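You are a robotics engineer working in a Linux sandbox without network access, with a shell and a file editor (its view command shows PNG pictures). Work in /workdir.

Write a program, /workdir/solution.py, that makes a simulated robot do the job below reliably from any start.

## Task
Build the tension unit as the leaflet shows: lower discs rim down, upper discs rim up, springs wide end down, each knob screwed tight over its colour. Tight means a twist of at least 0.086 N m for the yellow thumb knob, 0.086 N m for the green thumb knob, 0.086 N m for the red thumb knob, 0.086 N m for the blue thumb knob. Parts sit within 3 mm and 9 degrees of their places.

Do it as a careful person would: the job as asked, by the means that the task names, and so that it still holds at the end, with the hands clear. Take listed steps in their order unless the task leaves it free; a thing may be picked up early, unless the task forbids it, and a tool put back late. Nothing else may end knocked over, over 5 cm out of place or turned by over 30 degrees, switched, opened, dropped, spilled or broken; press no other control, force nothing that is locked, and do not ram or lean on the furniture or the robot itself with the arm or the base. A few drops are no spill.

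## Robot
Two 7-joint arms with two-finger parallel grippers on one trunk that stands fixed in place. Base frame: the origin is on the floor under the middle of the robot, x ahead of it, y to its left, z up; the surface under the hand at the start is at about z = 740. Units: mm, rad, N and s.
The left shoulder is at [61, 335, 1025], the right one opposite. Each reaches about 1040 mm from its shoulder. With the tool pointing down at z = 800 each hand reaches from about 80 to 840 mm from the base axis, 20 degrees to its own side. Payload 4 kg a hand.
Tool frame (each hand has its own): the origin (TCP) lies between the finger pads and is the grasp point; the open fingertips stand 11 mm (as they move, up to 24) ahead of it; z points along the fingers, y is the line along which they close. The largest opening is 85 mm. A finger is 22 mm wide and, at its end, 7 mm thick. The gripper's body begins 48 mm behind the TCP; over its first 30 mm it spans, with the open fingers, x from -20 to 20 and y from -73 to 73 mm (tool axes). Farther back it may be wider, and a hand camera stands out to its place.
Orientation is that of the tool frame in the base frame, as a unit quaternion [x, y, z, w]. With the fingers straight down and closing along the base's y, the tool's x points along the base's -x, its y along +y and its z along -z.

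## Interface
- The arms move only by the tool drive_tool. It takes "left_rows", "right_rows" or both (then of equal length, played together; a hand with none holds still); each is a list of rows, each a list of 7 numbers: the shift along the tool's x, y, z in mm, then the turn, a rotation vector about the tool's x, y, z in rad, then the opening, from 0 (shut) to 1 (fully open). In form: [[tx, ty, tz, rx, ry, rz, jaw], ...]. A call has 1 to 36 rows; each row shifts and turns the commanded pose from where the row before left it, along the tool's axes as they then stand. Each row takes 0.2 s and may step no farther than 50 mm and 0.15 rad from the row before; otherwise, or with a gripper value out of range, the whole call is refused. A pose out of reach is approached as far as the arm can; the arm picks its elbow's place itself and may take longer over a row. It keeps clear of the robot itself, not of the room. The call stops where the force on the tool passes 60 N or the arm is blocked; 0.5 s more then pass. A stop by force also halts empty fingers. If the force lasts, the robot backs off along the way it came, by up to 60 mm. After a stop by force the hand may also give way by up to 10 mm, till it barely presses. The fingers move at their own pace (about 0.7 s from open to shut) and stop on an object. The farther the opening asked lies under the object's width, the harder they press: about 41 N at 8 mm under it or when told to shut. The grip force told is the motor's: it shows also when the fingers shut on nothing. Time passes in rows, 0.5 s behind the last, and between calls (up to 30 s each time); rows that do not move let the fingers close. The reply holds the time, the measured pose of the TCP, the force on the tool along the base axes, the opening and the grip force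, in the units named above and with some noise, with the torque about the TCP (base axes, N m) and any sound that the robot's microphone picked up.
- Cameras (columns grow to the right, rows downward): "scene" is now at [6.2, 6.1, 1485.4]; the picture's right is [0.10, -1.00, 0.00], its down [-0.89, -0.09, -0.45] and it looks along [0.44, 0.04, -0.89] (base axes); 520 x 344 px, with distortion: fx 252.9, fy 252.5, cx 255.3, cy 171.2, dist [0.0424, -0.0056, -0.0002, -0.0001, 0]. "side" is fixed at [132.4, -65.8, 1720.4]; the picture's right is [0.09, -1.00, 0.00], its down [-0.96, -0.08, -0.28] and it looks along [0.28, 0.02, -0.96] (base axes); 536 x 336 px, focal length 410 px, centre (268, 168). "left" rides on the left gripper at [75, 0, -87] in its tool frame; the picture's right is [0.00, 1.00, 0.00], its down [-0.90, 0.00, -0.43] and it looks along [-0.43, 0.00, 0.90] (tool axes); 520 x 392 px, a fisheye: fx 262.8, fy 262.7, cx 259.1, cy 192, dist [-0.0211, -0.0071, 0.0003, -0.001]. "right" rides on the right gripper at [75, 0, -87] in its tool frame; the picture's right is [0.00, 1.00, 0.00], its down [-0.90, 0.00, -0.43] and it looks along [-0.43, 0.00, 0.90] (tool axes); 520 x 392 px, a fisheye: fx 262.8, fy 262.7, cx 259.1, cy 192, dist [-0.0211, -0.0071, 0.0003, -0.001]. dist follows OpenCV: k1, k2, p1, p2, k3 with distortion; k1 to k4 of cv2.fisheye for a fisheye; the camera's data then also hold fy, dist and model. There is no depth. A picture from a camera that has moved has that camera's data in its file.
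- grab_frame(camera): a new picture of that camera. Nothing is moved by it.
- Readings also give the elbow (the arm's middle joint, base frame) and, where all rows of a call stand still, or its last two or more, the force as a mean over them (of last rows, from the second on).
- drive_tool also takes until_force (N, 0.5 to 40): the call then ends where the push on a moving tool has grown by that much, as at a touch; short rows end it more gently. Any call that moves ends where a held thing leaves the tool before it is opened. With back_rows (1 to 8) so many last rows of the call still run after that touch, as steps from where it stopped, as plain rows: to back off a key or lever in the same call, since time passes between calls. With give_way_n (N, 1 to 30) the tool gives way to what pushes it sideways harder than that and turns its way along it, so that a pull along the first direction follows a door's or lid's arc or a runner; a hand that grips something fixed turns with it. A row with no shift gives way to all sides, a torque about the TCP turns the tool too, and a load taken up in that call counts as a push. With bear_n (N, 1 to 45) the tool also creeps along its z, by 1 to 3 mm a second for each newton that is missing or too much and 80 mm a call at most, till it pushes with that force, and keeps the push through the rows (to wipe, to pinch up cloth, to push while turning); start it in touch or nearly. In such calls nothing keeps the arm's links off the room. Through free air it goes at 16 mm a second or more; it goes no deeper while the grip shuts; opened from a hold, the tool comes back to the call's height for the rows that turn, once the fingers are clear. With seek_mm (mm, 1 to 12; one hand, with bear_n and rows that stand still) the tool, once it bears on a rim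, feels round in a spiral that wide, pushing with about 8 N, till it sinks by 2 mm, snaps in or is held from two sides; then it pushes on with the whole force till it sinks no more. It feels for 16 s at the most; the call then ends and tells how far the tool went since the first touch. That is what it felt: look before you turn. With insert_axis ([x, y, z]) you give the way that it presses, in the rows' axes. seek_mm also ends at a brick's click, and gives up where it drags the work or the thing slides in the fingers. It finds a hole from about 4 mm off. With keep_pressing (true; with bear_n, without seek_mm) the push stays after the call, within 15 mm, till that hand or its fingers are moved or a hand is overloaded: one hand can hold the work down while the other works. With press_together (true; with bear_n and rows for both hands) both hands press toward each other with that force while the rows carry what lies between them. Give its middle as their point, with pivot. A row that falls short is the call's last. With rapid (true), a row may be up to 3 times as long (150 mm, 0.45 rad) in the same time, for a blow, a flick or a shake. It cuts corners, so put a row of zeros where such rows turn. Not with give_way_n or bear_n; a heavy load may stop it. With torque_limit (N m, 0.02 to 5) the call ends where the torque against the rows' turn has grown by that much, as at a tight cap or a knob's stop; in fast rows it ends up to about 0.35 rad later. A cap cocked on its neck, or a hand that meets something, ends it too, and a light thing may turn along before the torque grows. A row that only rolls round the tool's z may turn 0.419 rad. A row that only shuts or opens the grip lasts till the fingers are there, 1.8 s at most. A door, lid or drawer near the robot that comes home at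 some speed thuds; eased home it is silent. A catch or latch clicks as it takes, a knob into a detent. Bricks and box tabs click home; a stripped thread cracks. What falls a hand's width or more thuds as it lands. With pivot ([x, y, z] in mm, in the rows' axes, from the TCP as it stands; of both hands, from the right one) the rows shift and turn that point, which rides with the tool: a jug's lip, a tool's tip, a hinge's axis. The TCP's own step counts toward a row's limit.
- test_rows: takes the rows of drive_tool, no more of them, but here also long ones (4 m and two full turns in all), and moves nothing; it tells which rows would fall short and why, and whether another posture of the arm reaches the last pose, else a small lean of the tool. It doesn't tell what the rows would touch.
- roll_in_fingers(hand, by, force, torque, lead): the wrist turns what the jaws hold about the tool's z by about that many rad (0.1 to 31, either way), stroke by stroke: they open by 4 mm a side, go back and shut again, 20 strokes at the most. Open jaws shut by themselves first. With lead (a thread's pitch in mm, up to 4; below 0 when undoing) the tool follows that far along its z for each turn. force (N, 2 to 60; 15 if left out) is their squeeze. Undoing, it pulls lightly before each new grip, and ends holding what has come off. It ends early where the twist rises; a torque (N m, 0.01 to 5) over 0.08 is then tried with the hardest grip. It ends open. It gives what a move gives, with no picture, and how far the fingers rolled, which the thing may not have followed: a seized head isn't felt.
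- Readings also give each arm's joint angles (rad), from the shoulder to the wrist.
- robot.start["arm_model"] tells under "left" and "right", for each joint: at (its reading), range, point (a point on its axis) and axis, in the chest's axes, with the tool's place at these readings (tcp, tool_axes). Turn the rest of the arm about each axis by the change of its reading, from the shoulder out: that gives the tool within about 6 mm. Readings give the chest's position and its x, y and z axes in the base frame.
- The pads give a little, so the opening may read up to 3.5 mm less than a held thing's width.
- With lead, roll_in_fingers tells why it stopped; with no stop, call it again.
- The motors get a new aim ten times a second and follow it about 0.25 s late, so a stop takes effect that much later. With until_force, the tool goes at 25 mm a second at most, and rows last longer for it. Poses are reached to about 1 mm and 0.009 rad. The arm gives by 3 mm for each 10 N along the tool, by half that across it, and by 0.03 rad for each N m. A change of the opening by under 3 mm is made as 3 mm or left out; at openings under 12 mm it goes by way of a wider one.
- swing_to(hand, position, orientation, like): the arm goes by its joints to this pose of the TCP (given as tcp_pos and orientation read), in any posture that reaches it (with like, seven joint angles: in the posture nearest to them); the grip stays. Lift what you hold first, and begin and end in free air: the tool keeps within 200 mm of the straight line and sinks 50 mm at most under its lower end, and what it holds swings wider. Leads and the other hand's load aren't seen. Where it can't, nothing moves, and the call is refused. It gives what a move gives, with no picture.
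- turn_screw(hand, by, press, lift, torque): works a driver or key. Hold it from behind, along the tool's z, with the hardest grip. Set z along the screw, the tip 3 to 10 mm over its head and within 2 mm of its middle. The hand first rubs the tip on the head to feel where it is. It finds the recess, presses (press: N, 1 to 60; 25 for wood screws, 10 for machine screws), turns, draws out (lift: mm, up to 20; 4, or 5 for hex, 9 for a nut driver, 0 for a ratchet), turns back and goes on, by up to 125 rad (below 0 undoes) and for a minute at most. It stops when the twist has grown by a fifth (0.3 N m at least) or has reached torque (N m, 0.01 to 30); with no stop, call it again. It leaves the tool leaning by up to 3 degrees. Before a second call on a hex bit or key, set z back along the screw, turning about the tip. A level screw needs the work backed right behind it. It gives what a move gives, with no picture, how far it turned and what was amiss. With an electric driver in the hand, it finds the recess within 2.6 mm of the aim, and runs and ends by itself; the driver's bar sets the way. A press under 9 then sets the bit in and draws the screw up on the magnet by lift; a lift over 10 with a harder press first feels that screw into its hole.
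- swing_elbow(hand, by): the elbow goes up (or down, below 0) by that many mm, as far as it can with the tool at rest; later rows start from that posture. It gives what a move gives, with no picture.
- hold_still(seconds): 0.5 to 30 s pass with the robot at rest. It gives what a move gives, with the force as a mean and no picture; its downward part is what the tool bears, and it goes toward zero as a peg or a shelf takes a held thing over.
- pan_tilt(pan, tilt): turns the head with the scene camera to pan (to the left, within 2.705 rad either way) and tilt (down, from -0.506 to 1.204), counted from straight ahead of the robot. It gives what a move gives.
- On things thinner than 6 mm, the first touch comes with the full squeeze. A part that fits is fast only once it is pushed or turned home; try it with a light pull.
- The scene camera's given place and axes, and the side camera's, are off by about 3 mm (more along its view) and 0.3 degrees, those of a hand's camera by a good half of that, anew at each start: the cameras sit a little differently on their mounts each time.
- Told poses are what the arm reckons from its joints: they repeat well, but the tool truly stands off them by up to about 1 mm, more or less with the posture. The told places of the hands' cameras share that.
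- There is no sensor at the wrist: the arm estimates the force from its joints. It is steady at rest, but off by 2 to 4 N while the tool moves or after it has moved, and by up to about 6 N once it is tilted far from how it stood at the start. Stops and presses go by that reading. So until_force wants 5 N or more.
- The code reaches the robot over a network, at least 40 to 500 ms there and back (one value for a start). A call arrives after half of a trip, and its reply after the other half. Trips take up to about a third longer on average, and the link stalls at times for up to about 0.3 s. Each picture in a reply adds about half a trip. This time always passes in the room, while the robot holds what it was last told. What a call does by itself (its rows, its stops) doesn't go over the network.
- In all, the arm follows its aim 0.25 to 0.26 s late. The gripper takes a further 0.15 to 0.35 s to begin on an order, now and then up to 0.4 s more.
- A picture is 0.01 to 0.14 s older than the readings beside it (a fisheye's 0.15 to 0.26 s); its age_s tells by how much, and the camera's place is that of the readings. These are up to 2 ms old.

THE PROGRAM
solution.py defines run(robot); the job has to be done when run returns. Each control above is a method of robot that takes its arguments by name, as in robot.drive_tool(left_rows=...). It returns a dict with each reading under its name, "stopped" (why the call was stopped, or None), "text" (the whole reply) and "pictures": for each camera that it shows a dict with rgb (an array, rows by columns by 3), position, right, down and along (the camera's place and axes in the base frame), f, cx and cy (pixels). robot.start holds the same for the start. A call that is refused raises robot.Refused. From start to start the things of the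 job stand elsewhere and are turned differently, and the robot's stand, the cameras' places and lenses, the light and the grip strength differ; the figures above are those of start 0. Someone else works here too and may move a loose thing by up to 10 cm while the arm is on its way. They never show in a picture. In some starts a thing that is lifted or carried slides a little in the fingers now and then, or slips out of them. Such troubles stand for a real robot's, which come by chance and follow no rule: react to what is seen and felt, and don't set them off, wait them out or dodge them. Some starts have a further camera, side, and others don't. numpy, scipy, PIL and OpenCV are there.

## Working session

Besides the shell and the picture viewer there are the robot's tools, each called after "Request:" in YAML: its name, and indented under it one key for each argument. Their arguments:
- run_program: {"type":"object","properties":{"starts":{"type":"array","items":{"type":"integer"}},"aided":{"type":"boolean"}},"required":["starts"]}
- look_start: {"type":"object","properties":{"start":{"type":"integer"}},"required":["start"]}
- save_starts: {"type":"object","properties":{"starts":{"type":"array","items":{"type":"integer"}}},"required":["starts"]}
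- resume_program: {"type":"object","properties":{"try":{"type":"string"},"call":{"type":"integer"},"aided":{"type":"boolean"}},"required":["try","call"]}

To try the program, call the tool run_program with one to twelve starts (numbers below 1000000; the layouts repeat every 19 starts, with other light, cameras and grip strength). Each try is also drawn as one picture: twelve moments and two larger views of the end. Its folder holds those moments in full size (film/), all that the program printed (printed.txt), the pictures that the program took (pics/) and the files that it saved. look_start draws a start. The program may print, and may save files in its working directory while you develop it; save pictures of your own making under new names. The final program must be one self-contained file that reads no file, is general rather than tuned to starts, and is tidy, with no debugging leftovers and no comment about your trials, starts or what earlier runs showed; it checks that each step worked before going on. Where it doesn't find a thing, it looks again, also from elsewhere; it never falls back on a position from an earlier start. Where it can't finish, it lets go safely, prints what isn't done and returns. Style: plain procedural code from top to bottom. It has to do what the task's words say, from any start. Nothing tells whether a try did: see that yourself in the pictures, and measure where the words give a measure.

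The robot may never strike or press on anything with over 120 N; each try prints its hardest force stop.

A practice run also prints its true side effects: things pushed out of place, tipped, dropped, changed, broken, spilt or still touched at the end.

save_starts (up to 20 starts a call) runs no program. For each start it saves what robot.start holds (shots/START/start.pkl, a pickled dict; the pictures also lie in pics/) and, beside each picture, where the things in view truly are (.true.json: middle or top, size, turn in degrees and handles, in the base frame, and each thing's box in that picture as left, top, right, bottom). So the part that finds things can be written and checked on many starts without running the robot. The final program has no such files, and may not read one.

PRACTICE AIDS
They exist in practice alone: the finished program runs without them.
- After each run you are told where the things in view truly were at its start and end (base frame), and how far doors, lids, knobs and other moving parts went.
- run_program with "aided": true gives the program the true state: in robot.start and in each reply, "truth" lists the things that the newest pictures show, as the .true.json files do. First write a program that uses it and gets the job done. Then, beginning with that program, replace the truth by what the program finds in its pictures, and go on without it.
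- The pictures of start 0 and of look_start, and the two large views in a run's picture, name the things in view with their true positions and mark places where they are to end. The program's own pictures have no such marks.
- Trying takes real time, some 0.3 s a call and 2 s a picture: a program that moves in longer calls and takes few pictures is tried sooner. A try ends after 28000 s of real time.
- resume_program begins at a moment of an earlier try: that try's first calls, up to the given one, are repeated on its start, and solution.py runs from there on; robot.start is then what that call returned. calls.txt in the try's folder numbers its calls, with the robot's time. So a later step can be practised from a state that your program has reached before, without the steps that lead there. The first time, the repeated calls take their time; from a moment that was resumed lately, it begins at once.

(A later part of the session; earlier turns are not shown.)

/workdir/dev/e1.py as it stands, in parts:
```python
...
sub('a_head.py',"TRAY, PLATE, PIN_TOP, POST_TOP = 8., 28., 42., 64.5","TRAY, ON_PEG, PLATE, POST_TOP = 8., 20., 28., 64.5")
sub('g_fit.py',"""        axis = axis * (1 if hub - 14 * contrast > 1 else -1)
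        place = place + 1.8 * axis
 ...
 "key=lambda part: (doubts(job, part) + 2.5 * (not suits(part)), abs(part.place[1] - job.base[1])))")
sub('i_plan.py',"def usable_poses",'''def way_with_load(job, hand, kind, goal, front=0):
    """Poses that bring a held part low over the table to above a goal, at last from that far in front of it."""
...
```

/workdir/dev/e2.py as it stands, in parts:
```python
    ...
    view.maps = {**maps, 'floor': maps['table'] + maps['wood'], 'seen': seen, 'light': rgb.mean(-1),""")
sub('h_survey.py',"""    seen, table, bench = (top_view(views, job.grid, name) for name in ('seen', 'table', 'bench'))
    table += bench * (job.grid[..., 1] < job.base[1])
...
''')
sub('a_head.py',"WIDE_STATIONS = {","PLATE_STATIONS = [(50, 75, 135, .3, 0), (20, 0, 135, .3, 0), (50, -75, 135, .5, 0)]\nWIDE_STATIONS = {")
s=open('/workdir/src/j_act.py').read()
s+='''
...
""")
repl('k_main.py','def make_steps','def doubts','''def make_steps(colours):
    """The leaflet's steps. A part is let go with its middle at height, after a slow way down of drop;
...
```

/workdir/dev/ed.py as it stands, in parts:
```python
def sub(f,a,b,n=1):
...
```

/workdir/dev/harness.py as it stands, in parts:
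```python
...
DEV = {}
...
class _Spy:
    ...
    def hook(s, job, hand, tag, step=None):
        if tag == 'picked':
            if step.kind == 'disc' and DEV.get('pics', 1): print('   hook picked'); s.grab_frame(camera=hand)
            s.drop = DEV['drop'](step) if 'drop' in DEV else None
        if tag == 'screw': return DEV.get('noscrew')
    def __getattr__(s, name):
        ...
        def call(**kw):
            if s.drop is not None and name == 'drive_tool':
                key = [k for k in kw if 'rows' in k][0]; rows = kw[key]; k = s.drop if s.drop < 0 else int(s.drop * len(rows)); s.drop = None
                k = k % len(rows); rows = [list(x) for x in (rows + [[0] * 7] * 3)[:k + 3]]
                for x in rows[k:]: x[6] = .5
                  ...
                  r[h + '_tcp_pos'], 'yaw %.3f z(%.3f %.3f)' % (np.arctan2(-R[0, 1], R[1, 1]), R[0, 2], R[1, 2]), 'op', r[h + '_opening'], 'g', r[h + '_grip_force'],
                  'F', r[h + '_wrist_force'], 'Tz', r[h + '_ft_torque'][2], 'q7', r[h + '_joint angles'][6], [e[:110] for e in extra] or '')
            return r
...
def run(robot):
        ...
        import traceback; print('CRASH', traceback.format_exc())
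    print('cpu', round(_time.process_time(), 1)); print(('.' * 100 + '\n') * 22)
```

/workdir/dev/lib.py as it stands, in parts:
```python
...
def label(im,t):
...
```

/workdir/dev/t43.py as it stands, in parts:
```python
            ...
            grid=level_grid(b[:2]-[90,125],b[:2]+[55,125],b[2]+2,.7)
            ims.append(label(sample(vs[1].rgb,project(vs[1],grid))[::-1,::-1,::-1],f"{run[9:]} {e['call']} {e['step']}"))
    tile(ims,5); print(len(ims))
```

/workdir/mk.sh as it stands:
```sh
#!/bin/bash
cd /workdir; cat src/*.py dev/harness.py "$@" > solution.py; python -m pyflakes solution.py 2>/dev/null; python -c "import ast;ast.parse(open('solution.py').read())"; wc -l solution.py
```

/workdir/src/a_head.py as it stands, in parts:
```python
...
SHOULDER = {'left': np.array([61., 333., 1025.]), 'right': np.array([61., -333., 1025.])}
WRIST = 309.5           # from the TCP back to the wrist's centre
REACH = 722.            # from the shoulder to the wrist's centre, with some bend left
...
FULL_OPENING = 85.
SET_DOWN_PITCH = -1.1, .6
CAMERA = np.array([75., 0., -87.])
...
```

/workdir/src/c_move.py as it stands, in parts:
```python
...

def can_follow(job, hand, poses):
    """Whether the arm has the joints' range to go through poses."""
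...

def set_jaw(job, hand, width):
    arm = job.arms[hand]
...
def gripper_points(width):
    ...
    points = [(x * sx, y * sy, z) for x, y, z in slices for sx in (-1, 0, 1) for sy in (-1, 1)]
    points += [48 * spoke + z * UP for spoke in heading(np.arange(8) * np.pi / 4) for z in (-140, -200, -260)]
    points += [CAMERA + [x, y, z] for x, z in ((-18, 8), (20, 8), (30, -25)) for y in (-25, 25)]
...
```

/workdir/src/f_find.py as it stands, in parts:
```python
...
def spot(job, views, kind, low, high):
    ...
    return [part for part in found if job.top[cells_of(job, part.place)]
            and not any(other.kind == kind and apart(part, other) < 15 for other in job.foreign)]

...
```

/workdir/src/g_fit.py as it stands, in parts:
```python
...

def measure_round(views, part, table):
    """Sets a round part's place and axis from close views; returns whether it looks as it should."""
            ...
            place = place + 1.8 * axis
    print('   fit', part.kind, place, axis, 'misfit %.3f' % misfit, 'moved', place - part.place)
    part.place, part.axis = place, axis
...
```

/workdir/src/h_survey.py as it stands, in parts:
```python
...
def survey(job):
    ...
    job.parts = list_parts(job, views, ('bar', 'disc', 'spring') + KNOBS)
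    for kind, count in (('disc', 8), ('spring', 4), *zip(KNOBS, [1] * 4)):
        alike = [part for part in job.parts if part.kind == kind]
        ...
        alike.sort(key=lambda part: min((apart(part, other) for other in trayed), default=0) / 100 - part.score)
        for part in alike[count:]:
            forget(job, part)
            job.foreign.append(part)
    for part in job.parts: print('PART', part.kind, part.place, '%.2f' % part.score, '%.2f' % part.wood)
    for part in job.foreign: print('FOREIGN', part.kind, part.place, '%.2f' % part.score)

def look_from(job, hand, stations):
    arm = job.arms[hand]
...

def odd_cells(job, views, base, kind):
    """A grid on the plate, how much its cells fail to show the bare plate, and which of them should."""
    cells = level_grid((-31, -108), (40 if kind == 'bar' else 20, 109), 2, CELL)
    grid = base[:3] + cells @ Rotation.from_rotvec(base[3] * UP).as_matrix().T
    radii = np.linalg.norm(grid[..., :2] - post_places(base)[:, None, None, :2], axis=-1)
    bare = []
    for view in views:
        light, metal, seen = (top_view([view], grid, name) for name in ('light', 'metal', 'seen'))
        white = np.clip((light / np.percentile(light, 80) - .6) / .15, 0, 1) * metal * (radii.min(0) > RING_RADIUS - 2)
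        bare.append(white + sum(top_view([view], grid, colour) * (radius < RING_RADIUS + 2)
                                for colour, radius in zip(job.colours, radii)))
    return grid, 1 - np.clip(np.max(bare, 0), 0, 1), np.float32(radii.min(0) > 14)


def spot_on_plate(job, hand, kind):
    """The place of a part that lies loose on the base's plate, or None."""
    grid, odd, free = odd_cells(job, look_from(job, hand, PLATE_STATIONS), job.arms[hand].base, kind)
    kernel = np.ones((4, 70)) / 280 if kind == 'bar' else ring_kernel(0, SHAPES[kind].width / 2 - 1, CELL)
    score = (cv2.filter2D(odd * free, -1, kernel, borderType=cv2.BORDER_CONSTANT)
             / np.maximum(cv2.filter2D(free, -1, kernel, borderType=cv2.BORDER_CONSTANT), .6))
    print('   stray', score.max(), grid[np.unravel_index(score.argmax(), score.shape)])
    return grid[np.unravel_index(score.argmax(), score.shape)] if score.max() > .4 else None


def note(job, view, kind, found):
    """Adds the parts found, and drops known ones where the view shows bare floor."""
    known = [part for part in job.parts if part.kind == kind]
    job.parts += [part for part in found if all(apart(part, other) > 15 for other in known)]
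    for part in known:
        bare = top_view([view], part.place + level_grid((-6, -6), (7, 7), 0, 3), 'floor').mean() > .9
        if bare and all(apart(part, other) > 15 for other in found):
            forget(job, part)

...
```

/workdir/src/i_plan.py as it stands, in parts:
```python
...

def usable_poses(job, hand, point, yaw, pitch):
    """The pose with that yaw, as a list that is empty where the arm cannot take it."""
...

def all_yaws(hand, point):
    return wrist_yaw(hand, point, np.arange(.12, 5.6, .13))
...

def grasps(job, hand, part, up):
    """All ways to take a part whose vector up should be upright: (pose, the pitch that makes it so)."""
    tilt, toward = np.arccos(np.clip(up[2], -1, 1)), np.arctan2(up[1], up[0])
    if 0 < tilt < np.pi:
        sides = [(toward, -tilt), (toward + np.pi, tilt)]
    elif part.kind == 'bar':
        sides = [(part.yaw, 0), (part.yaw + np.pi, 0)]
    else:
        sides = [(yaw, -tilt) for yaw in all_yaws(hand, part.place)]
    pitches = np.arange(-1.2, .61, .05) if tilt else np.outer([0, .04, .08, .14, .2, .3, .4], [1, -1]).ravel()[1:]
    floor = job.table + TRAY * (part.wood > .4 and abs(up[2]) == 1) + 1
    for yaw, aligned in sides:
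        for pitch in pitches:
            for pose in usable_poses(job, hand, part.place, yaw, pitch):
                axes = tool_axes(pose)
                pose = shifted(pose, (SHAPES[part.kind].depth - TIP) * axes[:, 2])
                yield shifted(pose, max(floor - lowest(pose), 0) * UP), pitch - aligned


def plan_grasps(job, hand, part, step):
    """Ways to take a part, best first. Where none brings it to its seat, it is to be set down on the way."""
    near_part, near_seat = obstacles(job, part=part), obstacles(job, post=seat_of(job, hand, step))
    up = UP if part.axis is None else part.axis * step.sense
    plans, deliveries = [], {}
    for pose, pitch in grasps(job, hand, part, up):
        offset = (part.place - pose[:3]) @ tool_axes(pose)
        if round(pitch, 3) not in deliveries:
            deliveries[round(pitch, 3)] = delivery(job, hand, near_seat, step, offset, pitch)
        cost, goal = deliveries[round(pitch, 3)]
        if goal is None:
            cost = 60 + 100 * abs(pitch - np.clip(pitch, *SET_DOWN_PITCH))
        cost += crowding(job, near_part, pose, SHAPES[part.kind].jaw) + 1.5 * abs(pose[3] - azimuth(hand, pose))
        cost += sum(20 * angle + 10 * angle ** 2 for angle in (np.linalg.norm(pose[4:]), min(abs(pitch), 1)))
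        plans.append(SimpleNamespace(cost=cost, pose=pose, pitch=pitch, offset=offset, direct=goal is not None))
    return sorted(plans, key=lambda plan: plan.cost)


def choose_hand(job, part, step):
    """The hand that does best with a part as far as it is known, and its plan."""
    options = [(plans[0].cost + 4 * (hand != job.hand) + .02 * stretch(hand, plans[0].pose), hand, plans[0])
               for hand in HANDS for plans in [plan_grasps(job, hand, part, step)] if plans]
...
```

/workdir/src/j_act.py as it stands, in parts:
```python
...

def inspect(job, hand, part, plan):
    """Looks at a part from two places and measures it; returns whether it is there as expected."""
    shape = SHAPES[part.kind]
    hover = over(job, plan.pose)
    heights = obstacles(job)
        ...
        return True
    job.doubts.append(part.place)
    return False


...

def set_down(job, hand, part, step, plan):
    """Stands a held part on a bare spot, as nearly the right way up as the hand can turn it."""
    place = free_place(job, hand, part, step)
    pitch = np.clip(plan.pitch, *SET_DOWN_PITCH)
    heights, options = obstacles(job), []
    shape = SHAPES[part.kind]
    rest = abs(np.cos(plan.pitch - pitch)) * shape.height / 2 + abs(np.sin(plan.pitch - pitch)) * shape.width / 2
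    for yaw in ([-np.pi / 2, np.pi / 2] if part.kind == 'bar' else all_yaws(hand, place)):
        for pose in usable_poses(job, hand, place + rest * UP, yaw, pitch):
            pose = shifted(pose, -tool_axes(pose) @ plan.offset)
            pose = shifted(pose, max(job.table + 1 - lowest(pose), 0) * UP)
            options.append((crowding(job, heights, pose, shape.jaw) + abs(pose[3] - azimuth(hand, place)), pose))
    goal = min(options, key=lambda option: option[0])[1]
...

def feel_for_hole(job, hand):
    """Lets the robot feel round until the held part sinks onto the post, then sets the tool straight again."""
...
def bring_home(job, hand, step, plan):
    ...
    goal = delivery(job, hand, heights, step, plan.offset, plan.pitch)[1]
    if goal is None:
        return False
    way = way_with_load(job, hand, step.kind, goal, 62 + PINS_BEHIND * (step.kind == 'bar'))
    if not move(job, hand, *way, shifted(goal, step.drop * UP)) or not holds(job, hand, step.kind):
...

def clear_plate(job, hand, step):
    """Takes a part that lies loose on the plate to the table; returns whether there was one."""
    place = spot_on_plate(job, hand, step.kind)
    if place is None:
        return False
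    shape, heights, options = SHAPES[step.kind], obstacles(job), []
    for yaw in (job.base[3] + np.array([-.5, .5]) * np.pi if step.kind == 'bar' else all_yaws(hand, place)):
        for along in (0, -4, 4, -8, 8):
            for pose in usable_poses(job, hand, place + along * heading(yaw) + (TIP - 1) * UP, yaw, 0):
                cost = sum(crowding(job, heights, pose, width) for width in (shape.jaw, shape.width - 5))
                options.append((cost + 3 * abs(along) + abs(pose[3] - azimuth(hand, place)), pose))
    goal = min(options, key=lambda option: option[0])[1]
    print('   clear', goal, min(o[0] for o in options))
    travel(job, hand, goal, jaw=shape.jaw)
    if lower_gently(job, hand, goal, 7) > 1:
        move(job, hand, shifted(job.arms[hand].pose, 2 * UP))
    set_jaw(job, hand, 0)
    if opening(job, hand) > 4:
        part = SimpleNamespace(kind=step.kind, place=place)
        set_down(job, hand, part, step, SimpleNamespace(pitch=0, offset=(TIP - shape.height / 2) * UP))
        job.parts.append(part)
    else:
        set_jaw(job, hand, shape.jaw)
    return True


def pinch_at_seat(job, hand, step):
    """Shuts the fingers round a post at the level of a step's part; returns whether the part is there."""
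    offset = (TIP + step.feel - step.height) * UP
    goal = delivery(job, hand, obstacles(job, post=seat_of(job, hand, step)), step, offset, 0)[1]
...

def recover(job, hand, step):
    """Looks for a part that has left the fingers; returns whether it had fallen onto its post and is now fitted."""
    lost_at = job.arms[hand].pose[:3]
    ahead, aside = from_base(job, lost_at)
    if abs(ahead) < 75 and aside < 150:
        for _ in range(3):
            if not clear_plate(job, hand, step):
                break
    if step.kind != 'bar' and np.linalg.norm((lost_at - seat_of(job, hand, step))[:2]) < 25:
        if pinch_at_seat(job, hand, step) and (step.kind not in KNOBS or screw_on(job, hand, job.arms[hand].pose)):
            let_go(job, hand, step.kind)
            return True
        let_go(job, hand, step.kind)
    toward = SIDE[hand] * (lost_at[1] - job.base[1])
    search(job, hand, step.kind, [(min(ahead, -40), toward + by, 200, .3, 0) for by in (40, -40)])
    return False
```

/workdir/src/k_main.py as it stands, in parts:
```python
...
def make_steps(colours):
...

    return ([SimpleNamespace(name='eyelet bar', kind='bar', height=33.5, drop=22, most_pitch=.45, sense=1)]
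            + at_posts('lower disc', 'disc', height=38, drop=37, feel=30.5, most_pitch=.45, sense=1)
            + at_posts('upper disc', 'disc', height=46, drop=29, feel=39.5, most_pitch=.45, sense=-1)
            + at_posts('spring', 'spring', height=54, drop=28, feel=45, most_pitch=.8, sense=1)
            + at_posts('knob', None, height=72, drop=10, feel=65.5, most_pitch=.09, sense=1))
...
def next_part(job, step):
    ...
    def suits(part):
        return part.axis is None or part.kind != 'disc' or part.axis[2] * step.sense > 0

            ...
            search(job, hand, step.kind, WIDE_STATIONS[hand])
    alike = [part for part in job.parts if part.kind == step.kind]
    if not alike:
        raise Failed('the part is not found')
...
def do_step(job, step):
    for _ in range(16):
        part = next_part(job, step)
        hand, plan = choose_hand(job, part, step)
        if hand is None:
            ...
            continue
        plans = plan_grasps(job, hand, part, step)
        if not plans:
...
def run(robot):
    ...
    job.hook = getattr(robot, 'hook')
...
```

View /workdir/v/a.png

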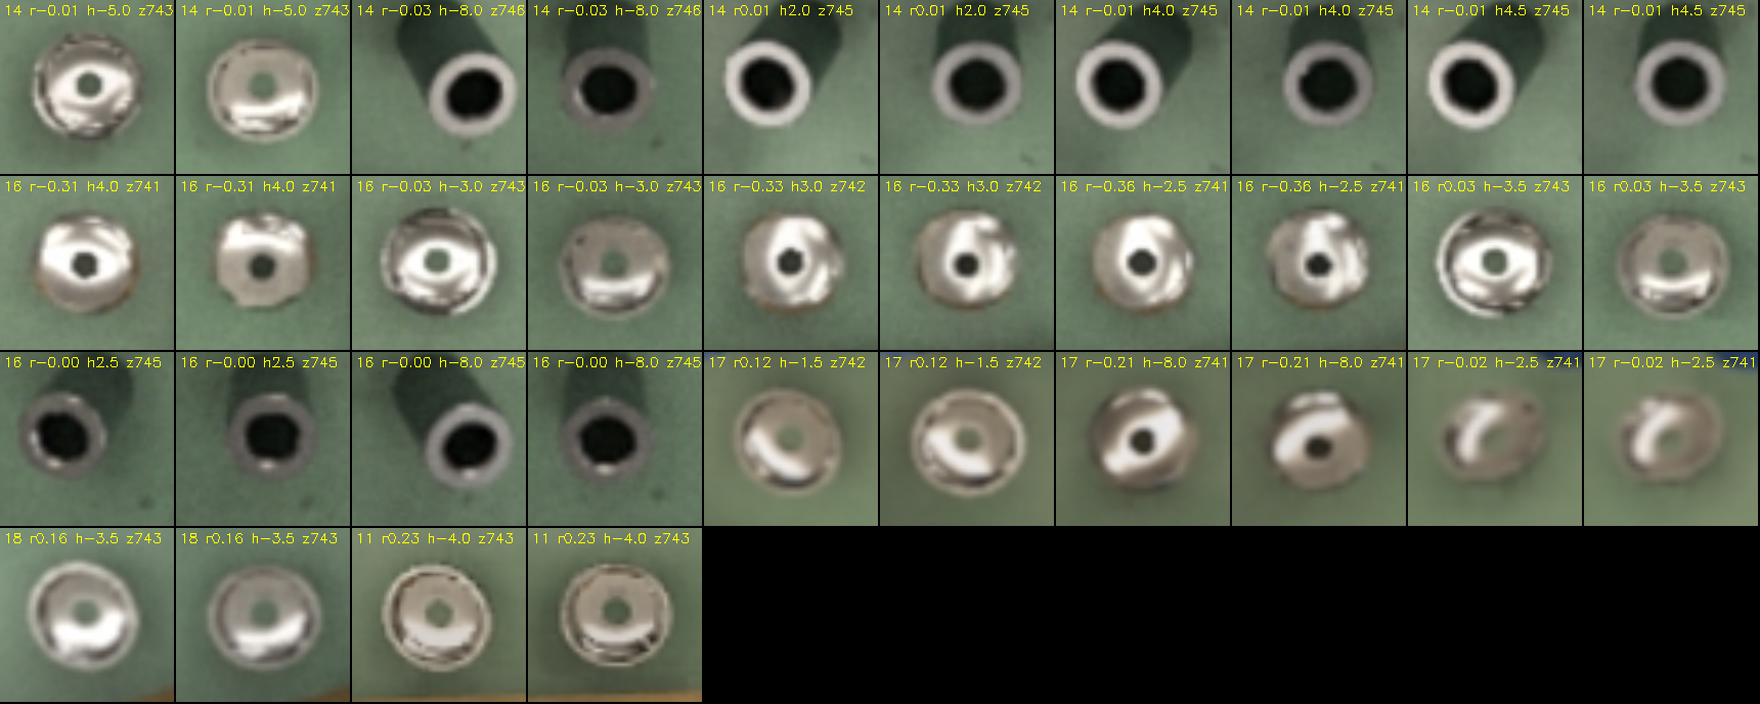

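```bash
cd /workdir/dev; cat > e3.py <<'E'
from ed import *
sub('a_head.py',"WRIST = 309.5 ","UPPER_ARM, FOREARM = 420.8, 314.3\nWRIST = 309.5 ")
sub('a_head.py',"SET_DOWN_PITCH = -1.1, .6","STEEP = .45             # a hand that leans farther needs a posture of the arm that suits it\nSET_DOWN_PITCH = -1.3, .6")
sub('c_move.py',"for z in (-140, -200, -260)]","for z in (-140, -200, -260, -320)]")
repl('c_move.py','def can_follow','def set_jaw','')
# foreign things of any kind
sub('f_find.py',"""            and not any(other.kind == kind and apart(part, other) < 15 for other in job.foreign)]""",
"""            and not any(apart(part, other) < 22 for other in job.foreign)]""")
sub('h_survey.py',"""    for kind, count in (('disc', 8)""","""    surplus = []
    for kind, count in (('disc', 8)""")
sub('h_survey.py',"""        for part in alike[count:]:
            forget(job, part)
            job.foreign.append(part)
""","""        surplus += alike[count:]
    for part in surplus:
        forget(job, part)
    job.foreign = [thing for thing in surplus if all(apart(thing, part) > 30 for part in job.parts)]
""")
# disc orientation
repl('g_fit.py','def measure_round','    print(\'   fit\'','''def hole_light(views, centre, table):
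    """How bright the floor shows through a lying disc's hole: under a dish with its rim down it is dark."""
    spokes = heading(np.linspace(0, 2 * np.pi, 24, endpoint=False))
    middles = level_grid(centre[:2] - 2.5, centre[:2] + 2.6, centre[2] + 3, .5).reshape(-1, 1, 3)
    around = np.r_[centre[:2], table] + spokes[None] * 19
    return np.mean([sample(view.maps['light'], project(view, middles + 1.2 * spokes)).mean(1).min()
                    / np.median(sample(view.maps['light'], project(view, around))) for view in views])


def measure_round(views, part, table):
    """Sets a round part's place and axis from close views; returns whether it looks as it should."""
    place, axis, misfit = fit_outline(views, part, table)
    if abs(axis[2]) > np.cos(.25 if part.kind == 'disc' else .15):
        axis = np.sign(axis[2]) * UP
    if part.kind == 'disc' and axis[2] == 1:
        print('   rim', rim_contrast(views, place, axis), hub_height(views, place, axis), place[2], hole_light(views, place, table))
        if part.wood > .15 and place[2] > table + ON_PEG - 6:
            raised = hub_height(views, place, axis) - 7 * rim_contrast(views, place, axis) - (place[2] - table - ON_PEG)
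            axis = UP if raised > 2.5 else -UP
            place[2] = table + ON_PEG - 1.5 * axis[2]
        else:
            axis = UP if hole_light(views, place, table) < .72 else -UP
            place += 1.8 * axis
''')
repl('h_survey.py','def odd_cells','def note','''def odd_cells(job, views, base, kind):
    """A grid on the plate and, where no stack hides it, how much each cell fails to show the bare plate."""
    cells = level_grid((-28, -102), (33 if kind == 'bar' else 19, 103), 2, CELL)
    grid = base[:3] + cells @ Rotation.from_rotvec(base[3] * UP).as_matrix().T

    def from_posts(points):
        return np.linalg.norm(points[..., :2] - post_places(base)[:, None, None, :2], axis=-1)

    odd, counts = 0, 0
    for view in views:
        rise = (view.origin - grid) / (view.origin - grid)[..., 2:]
        seen = np.all([from_posts(grid + height * rise).min(0) > (14.5 if height < 16 or kind in KNOBS else 9)
                       for height in range(0, 48, 5)], 0) & (top_view([view], grid, 'seen') > .9)
        light, metal = top_view([view], grid, 'light'), top_view([view], grid, 'metal')
        white = np.clip((light / np.percentile(light, 80) - .62) / .15, 0, 1) * metal
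        radii = from_posts(grid)
        bare = white * (radii.min(0) > RING_RADIUS - 2) + sum(
            top_view([view], grid, colour) * (radius < RING_RADIUS + 2) for colour, radius in zip(job.colours, radii))
        odd, counts = odd + seen * (1 - np.minimum(bare, 1)), counts + seen
    return grid, odd / np.maximum(counts, 1)


def spot_on_plate(job, hand, kind):
    """The place of a part that lies loose on the base's plate, or None."""
    grid, odd = odd_cells(job, look_from(job, hand, PLATE_STATIONS), job.arms[hand].base, kind)
    kernel = np.ones((4, 70)) / 280 if kind == 'bar' else ring_kernel(0, SHAPES[kind].width / 2, CELL)
    score = cv2.filter2D(odd, -1, kernel, borderType=cv2.BORDER_CONSTANT)
    print('   stray', score.max(), grid[np.unravel_index(score.argmax(), score.shape)])
    return grid[np.unravel_index(score.argmax(), score.shape)] if score.max() > .3 else None


''')
repl('i_plan.py','def usable_poses','def all_yaws','''def suits_arm(job, hand, pose):
    """Whether, with the elbow up, a steep hand's wrist bends its usual way and is clear of the robot and the leaflets."""
    fingers, span = tool_axes(pose)[:, 2], stretch(hand, pose)
    wrist = pose[:3] - WRIST * fingers
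    dip = (np.arccos((span ** 2 + FOREARM ** 2 - UPPER_ARM ** 2) / (2 * span * FOREARM))
           - np.arcsin((wrist[2] - SHOULDER[hand][2]) / span))
    outward = fingers @ heading(azimuth(hand, wrist))
    along, under = outward * np.cos(dip) - fingers[2] * np.sin(dip), -outward * np.sin(dip) - fingers[2] * np.cos(dip)
    return span > 400 and 230 < wrist[0] < job.base[0] + 30 and -.2 < along < .85 and under > -.1


def usable_poses(job, hand, point, yaw, pitch):
    """The pose with that yaw, as a list that is empty where the arm cannot take it."""
    roll = (SIDE[hand] * (yaw - azimuth(hand, point))) % (2 * np.pi)
    pose = make_pose(point, wrist_yaw(hand, point, roll), pitch)
    usable = .1 < roll < 5.6 and 250 < stretch(hand, pose) <= REACH
    return [pose] if usable and (abs(pitch) <= STEEP or (1 < roll < 4.4 and suits_arm(job, hand, pose))) else []


''')
repl('i_plan.py','def grasps',None,'''def grasps(job, hand, part, up):
    """All ways to take a part whose vector up should be upright: (pose, the pitch that makes it so)."""
    tilt, toward = np.arccos(np.clip(up[2], -1, 1)), np.arctan2(up[1], up[0])
    if 0 < tilt < np.pi:
        sides = [(toward, -tilt), (toward + np.pi, tilt)]
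    elif part.kind == 'bar':
        sides = [(part.yaw, 0), (part.yaw + np.pi, 0)]
    else:
        sides = [(yaw, -tilt) for yaw in all_yaws(hand, part.place)]
    pitches = np.arange(-.4, .81, .05) if tilt else np.outer([0, .04, .08, .14, .2, .3, .4], [1, -1]).ravel()[1:]
    floor = job.table + TRAY * (part.wood > .4 and abs(up[2]) == 1) + .5
    for yaw, aligned in sides:
        for pitch in pitches:
            for pose in usable_poses(job, hand, part.place, yaw, pitch):
                pose = shifted(pose, (SHAPES[part.kind].depth - TIP) * tool_axes(pose)[:, 2])
                yield shifted(pose, max(floor - lowest(pose), 0) * UP), (pitch - aligned + np.pi) % (2 * np.pi) - np.pi


def plan_grasps(job, hand, part, step, up):
    """Ways to take a part, best first. Where none brings it to its seat, it is to be set down on the way."""
    near_part, near_seat = obstacles(job, part=part), obstacles(job, post=seat_of(job, hand, step))
    askew = part.kind == 'disc' and abs(up[2]) < 1
    plans, deliveries = [], {}
    for pose, pitch in grasps(job, hand, part, up * np.sign(up[2]) if askew else up):
        offset = (part.place - pose[:3]) @ tool_axes(pose)
        if round(pitch, 3) not in deliveries:
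            deliveries[round(pitch, 3)] = delivery(job, hand, near_seat, step, offset, pitch)
        cost, goal = deliveries[round(pitch, 3)]
        direct = goal is not None and not askew
        if not direct:
            unturned = abs(pitch - np.clip(pitch, *SET_DOWN_PITCH))
            cost = 60 + 100 * unturned
            if part.kind == 'disc' and unturned > 1.2:
                cost, pitch = 260, pose[4:] @ heading(pose[3])[:2]
        cost += crowding(job, near_part, pose, SHAPES[part.kind].jaw) * (1 if direct else 3)
        cost += 1.5 * abs(pose[3] - azimuth(hand, pose))
        cost += sum(20 * angle + 10 * angle ** 2 for angle in (np.linalg.norm(pose[4:]), direct * abs(pitch)))
        cost += 30 * sum(np.linalg.norm((pose - missed) * [1, 1, 1, 20, 20, 20]) < 10 for missed in job.missed)
        plans.append(SimpleNamespace(cost=cost, pose=pose, pitch=pitch, offset=offset, direct=direct))
    return sorted(plans, key=lambda plan: plan.cost)


def choose_hand(job, part, step):
    """The hand that would do best with a part if it stood upright, and the pose in which it would take it."""
    options = [(plans[0].cost + 4 * (hand != job.hand) + .02 * stretch(hand, plans[0].pose), hand, plans[0].pose)
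               for hand in HANDS for plans in [plan_grasps(job, hand, part, step, UP)] if plans]
    print('   hands', [(round(float(c), 1), h) for c, h, p in options])
    return min(options, key=lambda option: option[0])[1:] if options else (None, None)


def free_places(job, hand, kind, seat):
    """Bare spots before the base, with their costs, that this hand reaches and so does the one nearer to a seat."""
    room = cv2.distanceTransform(np.uint8((obstacles(job)[0] == 0) & job.top), cv2.DIST_L2, 3) * CELL
    if kind == 'bar':
        room = cv2.erode(room, np.ones((1, int(BAR_LENGTH / CELL))))
    cost = np.linalg.norm(job.grid - (job.base[:3] - [110, 0, PLATE]), axis=-1) / 10 - 2 * np.minimum(room, 55)
    for name in (hand, min(HANDS, key=lambda name: np.linalg.norm(seat - SHOULDER[name]))):
        cost += np.maximum(np.linalg.norm(job.grid[..., :2] - SHOULDER[name][:2], axis=-1) - 660, 0)
    cost, places = cost[::12, ::12].ravel(), job.grid[::12, ::12].reshape(-1, 3)
    return [(cost[index], places[index]) for index in np.argsort(cost)[:16]]


def plan_set_down(job, hand, kind, step, plan):
    """The pose in which to let a held part go on a bare spot, as nearly upright as the hand can turn it, and the spot."""
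    heights, shape, options = obstacles(job), SHAPES[kind], []
    for cost, place in free_places(job, hand, kind, seat_of(job, hand, step)):
        for pitch in np.clip(plan.pitch, *SET_DOWN_PITCH) * np.array([1, .92, .84, .3]):
            askew = abs(plan.pitch - pitch)
            rest = abs(np.cos(askew)) * shape.height / 2 + abs(np.sin(askew)) * shape.width / 2
            for yaw in ([-np.pi / 2, np.pi / 2] if kind == 'bar' else all_yaws(hand, place)):
                for pose in usable_poses(job, hand, place + rest * UP, yaw, pitch):
                    pose = shifted(pose, -tool_axes(pose) @ plan.offset)
                    pose = shifted(pose, max(job.table + 1 - lowest(pose), 0) * UP)
                    options.append((cost + 100 * askew + 3 * crowding(job, heights, pose, shape.jaw)
                                    + abs(pose[3] - azimuth(hand, place)), pose, place))
    print('   set down', min(options, key=lambda option: option[0]))
    return min(options, key=lambda option: option[0])[1:]


''')
sub('j_act.py','def inspect(job, hand, part, plan):','def inspect(job, hand, part, pose):')
sub('j_act.py',"hover = over(job, plan.pose)","hover = over(job, pose)")
repl('j_act.py','def set_down','def feel_for_hole','''def set_down(job, hand, part, step, plan):
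    """Puts a held part on a bare spot, from where it is taken anew."""
    goal, place = plan_set_down(job, hand, part.kind, step, plan)
    move(job, hand, *way_with_load(job, hand, part.kind, goal), shifted(goal, 20 * UP))
    if opening(job, hand) > 4:
        lower_gently(job, hand, goal, 8)
    set_jaw(job, hand, max(opening(job, hand), SHAPES[part.kind].width) + 14)
    part.place, part.axis, part.yaw, part.wood = place + 8 * UP, None, np.pi / 2, 0
    job.relief[np.linalg.norm(job.grid - place, axis=-1) < 15] = 25


''')
repl('j_act.py','def clear_plate','def pinch_at_seat','''def clear_plate(job, hand, step):
    """Takes a part that lies loose on the plate to the table; returns whether there was one."""
    place = spot_on_plate(job, hand, step.kind)
    if place is None:
        return False
    shape, heights, options = SHAPES[step.kind], obstacles(job), []
    for yaw in (job.base[3] + np.array([-.5, .5]) * np.pi if step.kind == 'bar' else all_yaws(hand, place)):
        for along in (0, -3, 3, -6, 6, -9, 9):
            for pose in usable_poses(job, hand, place + along * heading(yaw) + (TIP - 1) * UP, yaw, 0):
                cost = sum(crowding(job, heights[[0, 0]], pose, width) for width in (shape.jaw, shape.width - 4))
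                options.append((cost * (step.kind != 'bar') + 2 * abs(along) + abs(pose[3] - azimuth(hand, place)), pose))
    cost, goal = min(options, key=lambda option: option[0])
    print('   clear', goal, cost)
    if cost > 40:
        return False
    travel(job, hand, goal, jaw=shape.jaw)
    if lower_gently(job, hand, goal, 7) > 1:
        move(job, hand, shifted(job.arms[hand].pose, 2 * UP))
    set_jaw(job, hand, 0)
    if opening(job, hand) > 4:
        part = SimpleNamespace(kind=step.kind, place=place)
        set_down(job, hand, part, step, SimpleNamespace(pitch=0, offset=(TIP - shape.height / 2) * UP))
        job.parts.append(part)
    else:
        set_jaw(job, hand, shape.jaw)
    return True


''')
repl('j_act.py','def recover',None,'''def recover(job, hand, step):
    """Looks for a part that has left the fingers; returns whether it had fallen onto its post and is now fitted."""
    lost_at, known = job.arms[hand].pose[:3], list(job.parts)
    ahead, toward = min(lost_at[0] - job.base[0], -40), SIDE[hand] * (lost_at[1] - job.base[1])
    search(job, hand, step.kind, [(ahead, toward + by, 200, .3, 0) for by in (40, -40)])
    if step.kind != 'bar' and np.linalg.norm((lost_at - seat_of(job, hand, step))[:2]) < 30:
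        fitted = pinch_at_seat(job, hand, step) and (step.kind not in KNOBS or screw_on(job, hand, job.arms[hand].pose))
        let_go(job, hand, step.kind)
        if fitted:
            return True
    for _ in range(3):
        if any(all(part is not other for other in known) for part in job.parts) or not clear_plate(job, hand, step):
            break
    return False


''')
sub('j_act.py',"""    if goal is None:
        return False
    way =""","""    if goal is None or not plan.direct:
        return False
    way =""")
sub('k_main.py',"most_pitch=.8","most_pitch=STEEP"); sub('k_main.py',"most_pitch=.45","most_pitch=STEEP",0)
sub('k_main.py',"range(16)","range(24)")
sub('k_main.py',"hand, plan = choose_hand(job, part, step)","hand, pose = choose_hand(job, part, step)")
sub('k_main.py',"inspect(job, hand, part, plan)","inspect(job, hand, part, pose)")
sub('k_main.py',"plans = plan_grasps(job, hand, part, step)","plans = plan_grasps(job, hand, part, step, part.axis * step.sense)")
sub('k_main.py',"""            job.doubts.append(part.place)
""","""            job.doubts.append(part.place)
            job.missed.append(plan.pose)
""")
sub('k_main.py',"doubts=[])","doubts=[], missed=[])")
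sub('k_main.py',"""    alike = [part for part in job.parts if part.kind == step.kind]
    if not alike:""","""    if not any(part.kind == step.kind for part in job.parts):
        clear_plate(job, job.hand, step)
    alike = [part for part in job.parts if part.kind == step.kind]
    if not alike:""")
sub('k_main.py',"""        return part.axis is None or part.kind != 'disc' or part.axis[2] * step.sense > 0""",
"""        return part.axis is None or part.kind != 'disc' or part.axis[2] * step.sense > -1""")
E
python e3.py
python - <<'E'
s=open('harness.py').read()
s=s.replace("""            if step.kind == 'disc' and DEV.get('pics', 1): print('   hook picked'); s.grab_frame(camera=hand)
            s.drop = DEV['drop'](step) if 'drop' in DEV else None""","""            s.drop = DEV['drop'](job, hand, step) if 'drop' in DEV else None; s.arm = job.arms[hand]""")
s=s.replace("""k = s.drop if s.drop < 0 else int(s.drop * len(rows)); s.drop = None
                k = k % len(rows); rows""","""p, a, path = s.arm.place, s.arm.axes, []
                for x in rows: p, a = p + a @ x[:3], a @ Rotation.from_rotvec(x[3:6]).as_matrix(); path.append(p)
                k = int(s.drop * len(rows)) if s.drop < 1 else int(np.argmax(np.linalg.norm((np.array(path) - p)[:, :2], axis=1) < s.drop)); s.drop = None
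                rows""")
s=s.replace("'q7', r[h + '_joint angles'][6]","'q', np.array(r[h + '_joint angles'][2:])")
s=s.replace("('.' * 100 + '\\n') * 22","('.' * 100 + '\\n') * DEV.get('dots', 0)")
open('harness.py','w').write(s)
E
cat > sc1.py <<'E'

# scenario: forced drops
_rng = None; _count = {}
def _drop(job, hand, step):
    _count[step.name] = _count.get(step.name, 0) + 1
    if _count[step.name] > 1 or _rng.random() > {'bar': .6, 'disc': .4, 'spring': .6}.get(step.kind, .6): return None
    return float(_rng.choice([40, 40, 5])) if _rng.random() < .7 else float(_rng.uniform(.15, .6))
DEV.update(drop=_drop, noscrew=True)
_run1 = run
def run(robot):
    global _rng
    _rng = np.random.default_rng(int(robot.start['pictures']['scene']['rgb'].sum())); _run1(robot)
E
cd ..; ./mk.sh dev/sc1.py; cd dev; cat > t46.py <<'E'
from t43 import *
ims=[]
for run in sys.argv[1:]:
    S,cal=plate_sets(run); job=NS(colours=list(KNOBS))
    for es in S:
        e=es[1]; b=cal[e['hand']][0]; vs=[getview(x,cal,g) for x in es]
        kind='bar' if 'bar' in e['step'] else 'disc' if 'disc' in e['step'] else 'spring' if 'spring' in e['step'] else e['step'].split()[-1]
        g['look_from']=lambda *a:vs; job.arms={e['hand']:NS(base=b)}
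        print(run[9:],e['call'],kind,end=''); spot_on_plate(job,e['hand'],kind)
        grid,odd=odd_cells(job,vs,b,kind); fine=cv2.resize(grid,None,fx=4,fy=4)
        ims.append(np.vstack([label(sample(vs[1].rgb,project(vs[1],fine))[::-1,::-1,::-1],f"{run[9:]} {e['call']} {e['step']}"),np.repeat(cv2.resize(odd*255,None,fx=4,fy=4)[::-1,::-1,None],3,2)]))
tile(ims,5)
E
python t46.py 017_start14 017_start16 017_start17 017_start18 | cut -c1-70
```

```text
1341 solution.py
14 50 bar   stray 0.08427407447071301 [482.4  165.8  770.85]
14 62 bar   stray 0.09076530426031067 [482.4  165.8  770.85]
14 73 bar   stray 0.08687648617085957 [482.4  165.8  770.85]
14 107 disc   stray 0.1944067790785284 [482.39 149.8  770.85]
14 153 disc   stray 0.3605429077734718 [448.39 151.8  770.85]
14 167 disc   stray 0.3702803509445102 [448.39 151.8  770.85]
16 41 bar   stray 0.09071938406143869 [452.9  216.77 770.44]
16 51 bar   stray 0.09690106677867118 [452.97 164.77 770.44]
16 62 bar   stray 0.08928905338758514 [452.96 166.77 770.44]
16 141 disc   stray 0.1692908588997838 [478.87 242.8  770.44]
17 88 disc   stray 0.31655104605378004 [533.3  150.67 770.36]
17 101 disc   stray 0.23076445522731595 [533.28 200.67 770.36]
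18 41 bar   stray 0.10788490314568791 [532.76  65.16 770.17]
18 51 bar   stray 0.1097190640157177 [502.76  65.21 770.17]
18 61 bar   stray 0.10652657264754885 [502.84 115.21 770.17]
18 165 disc   stray 0.3039868436096301 [528.88 141.17 770.17]
18 220 spring   stray 0.4853384649832075 [530.81  99.17 770.17]
18 232 spring   stray 0.45602178574047453 [528.7   31.17 770.17]
18 247 spring   stray 0.161206632782431 [524.7   27.18 770.17]
18 302 spring   stray 0.16694454977064874 [526.9  153.17 770.17]
18 334 yellow   stray 0.10562279427042201 [519.27 144.01 769.83]
18 344 yellow   stray 0.09779377056541969 [519.27 144.01 769.83]
18 354 yellow   stray 0.09590103902481101 [509.27 144.04 769.83]
18 489 red   stray 0.10545795911000495 [515.13  92.02 769.83]
```

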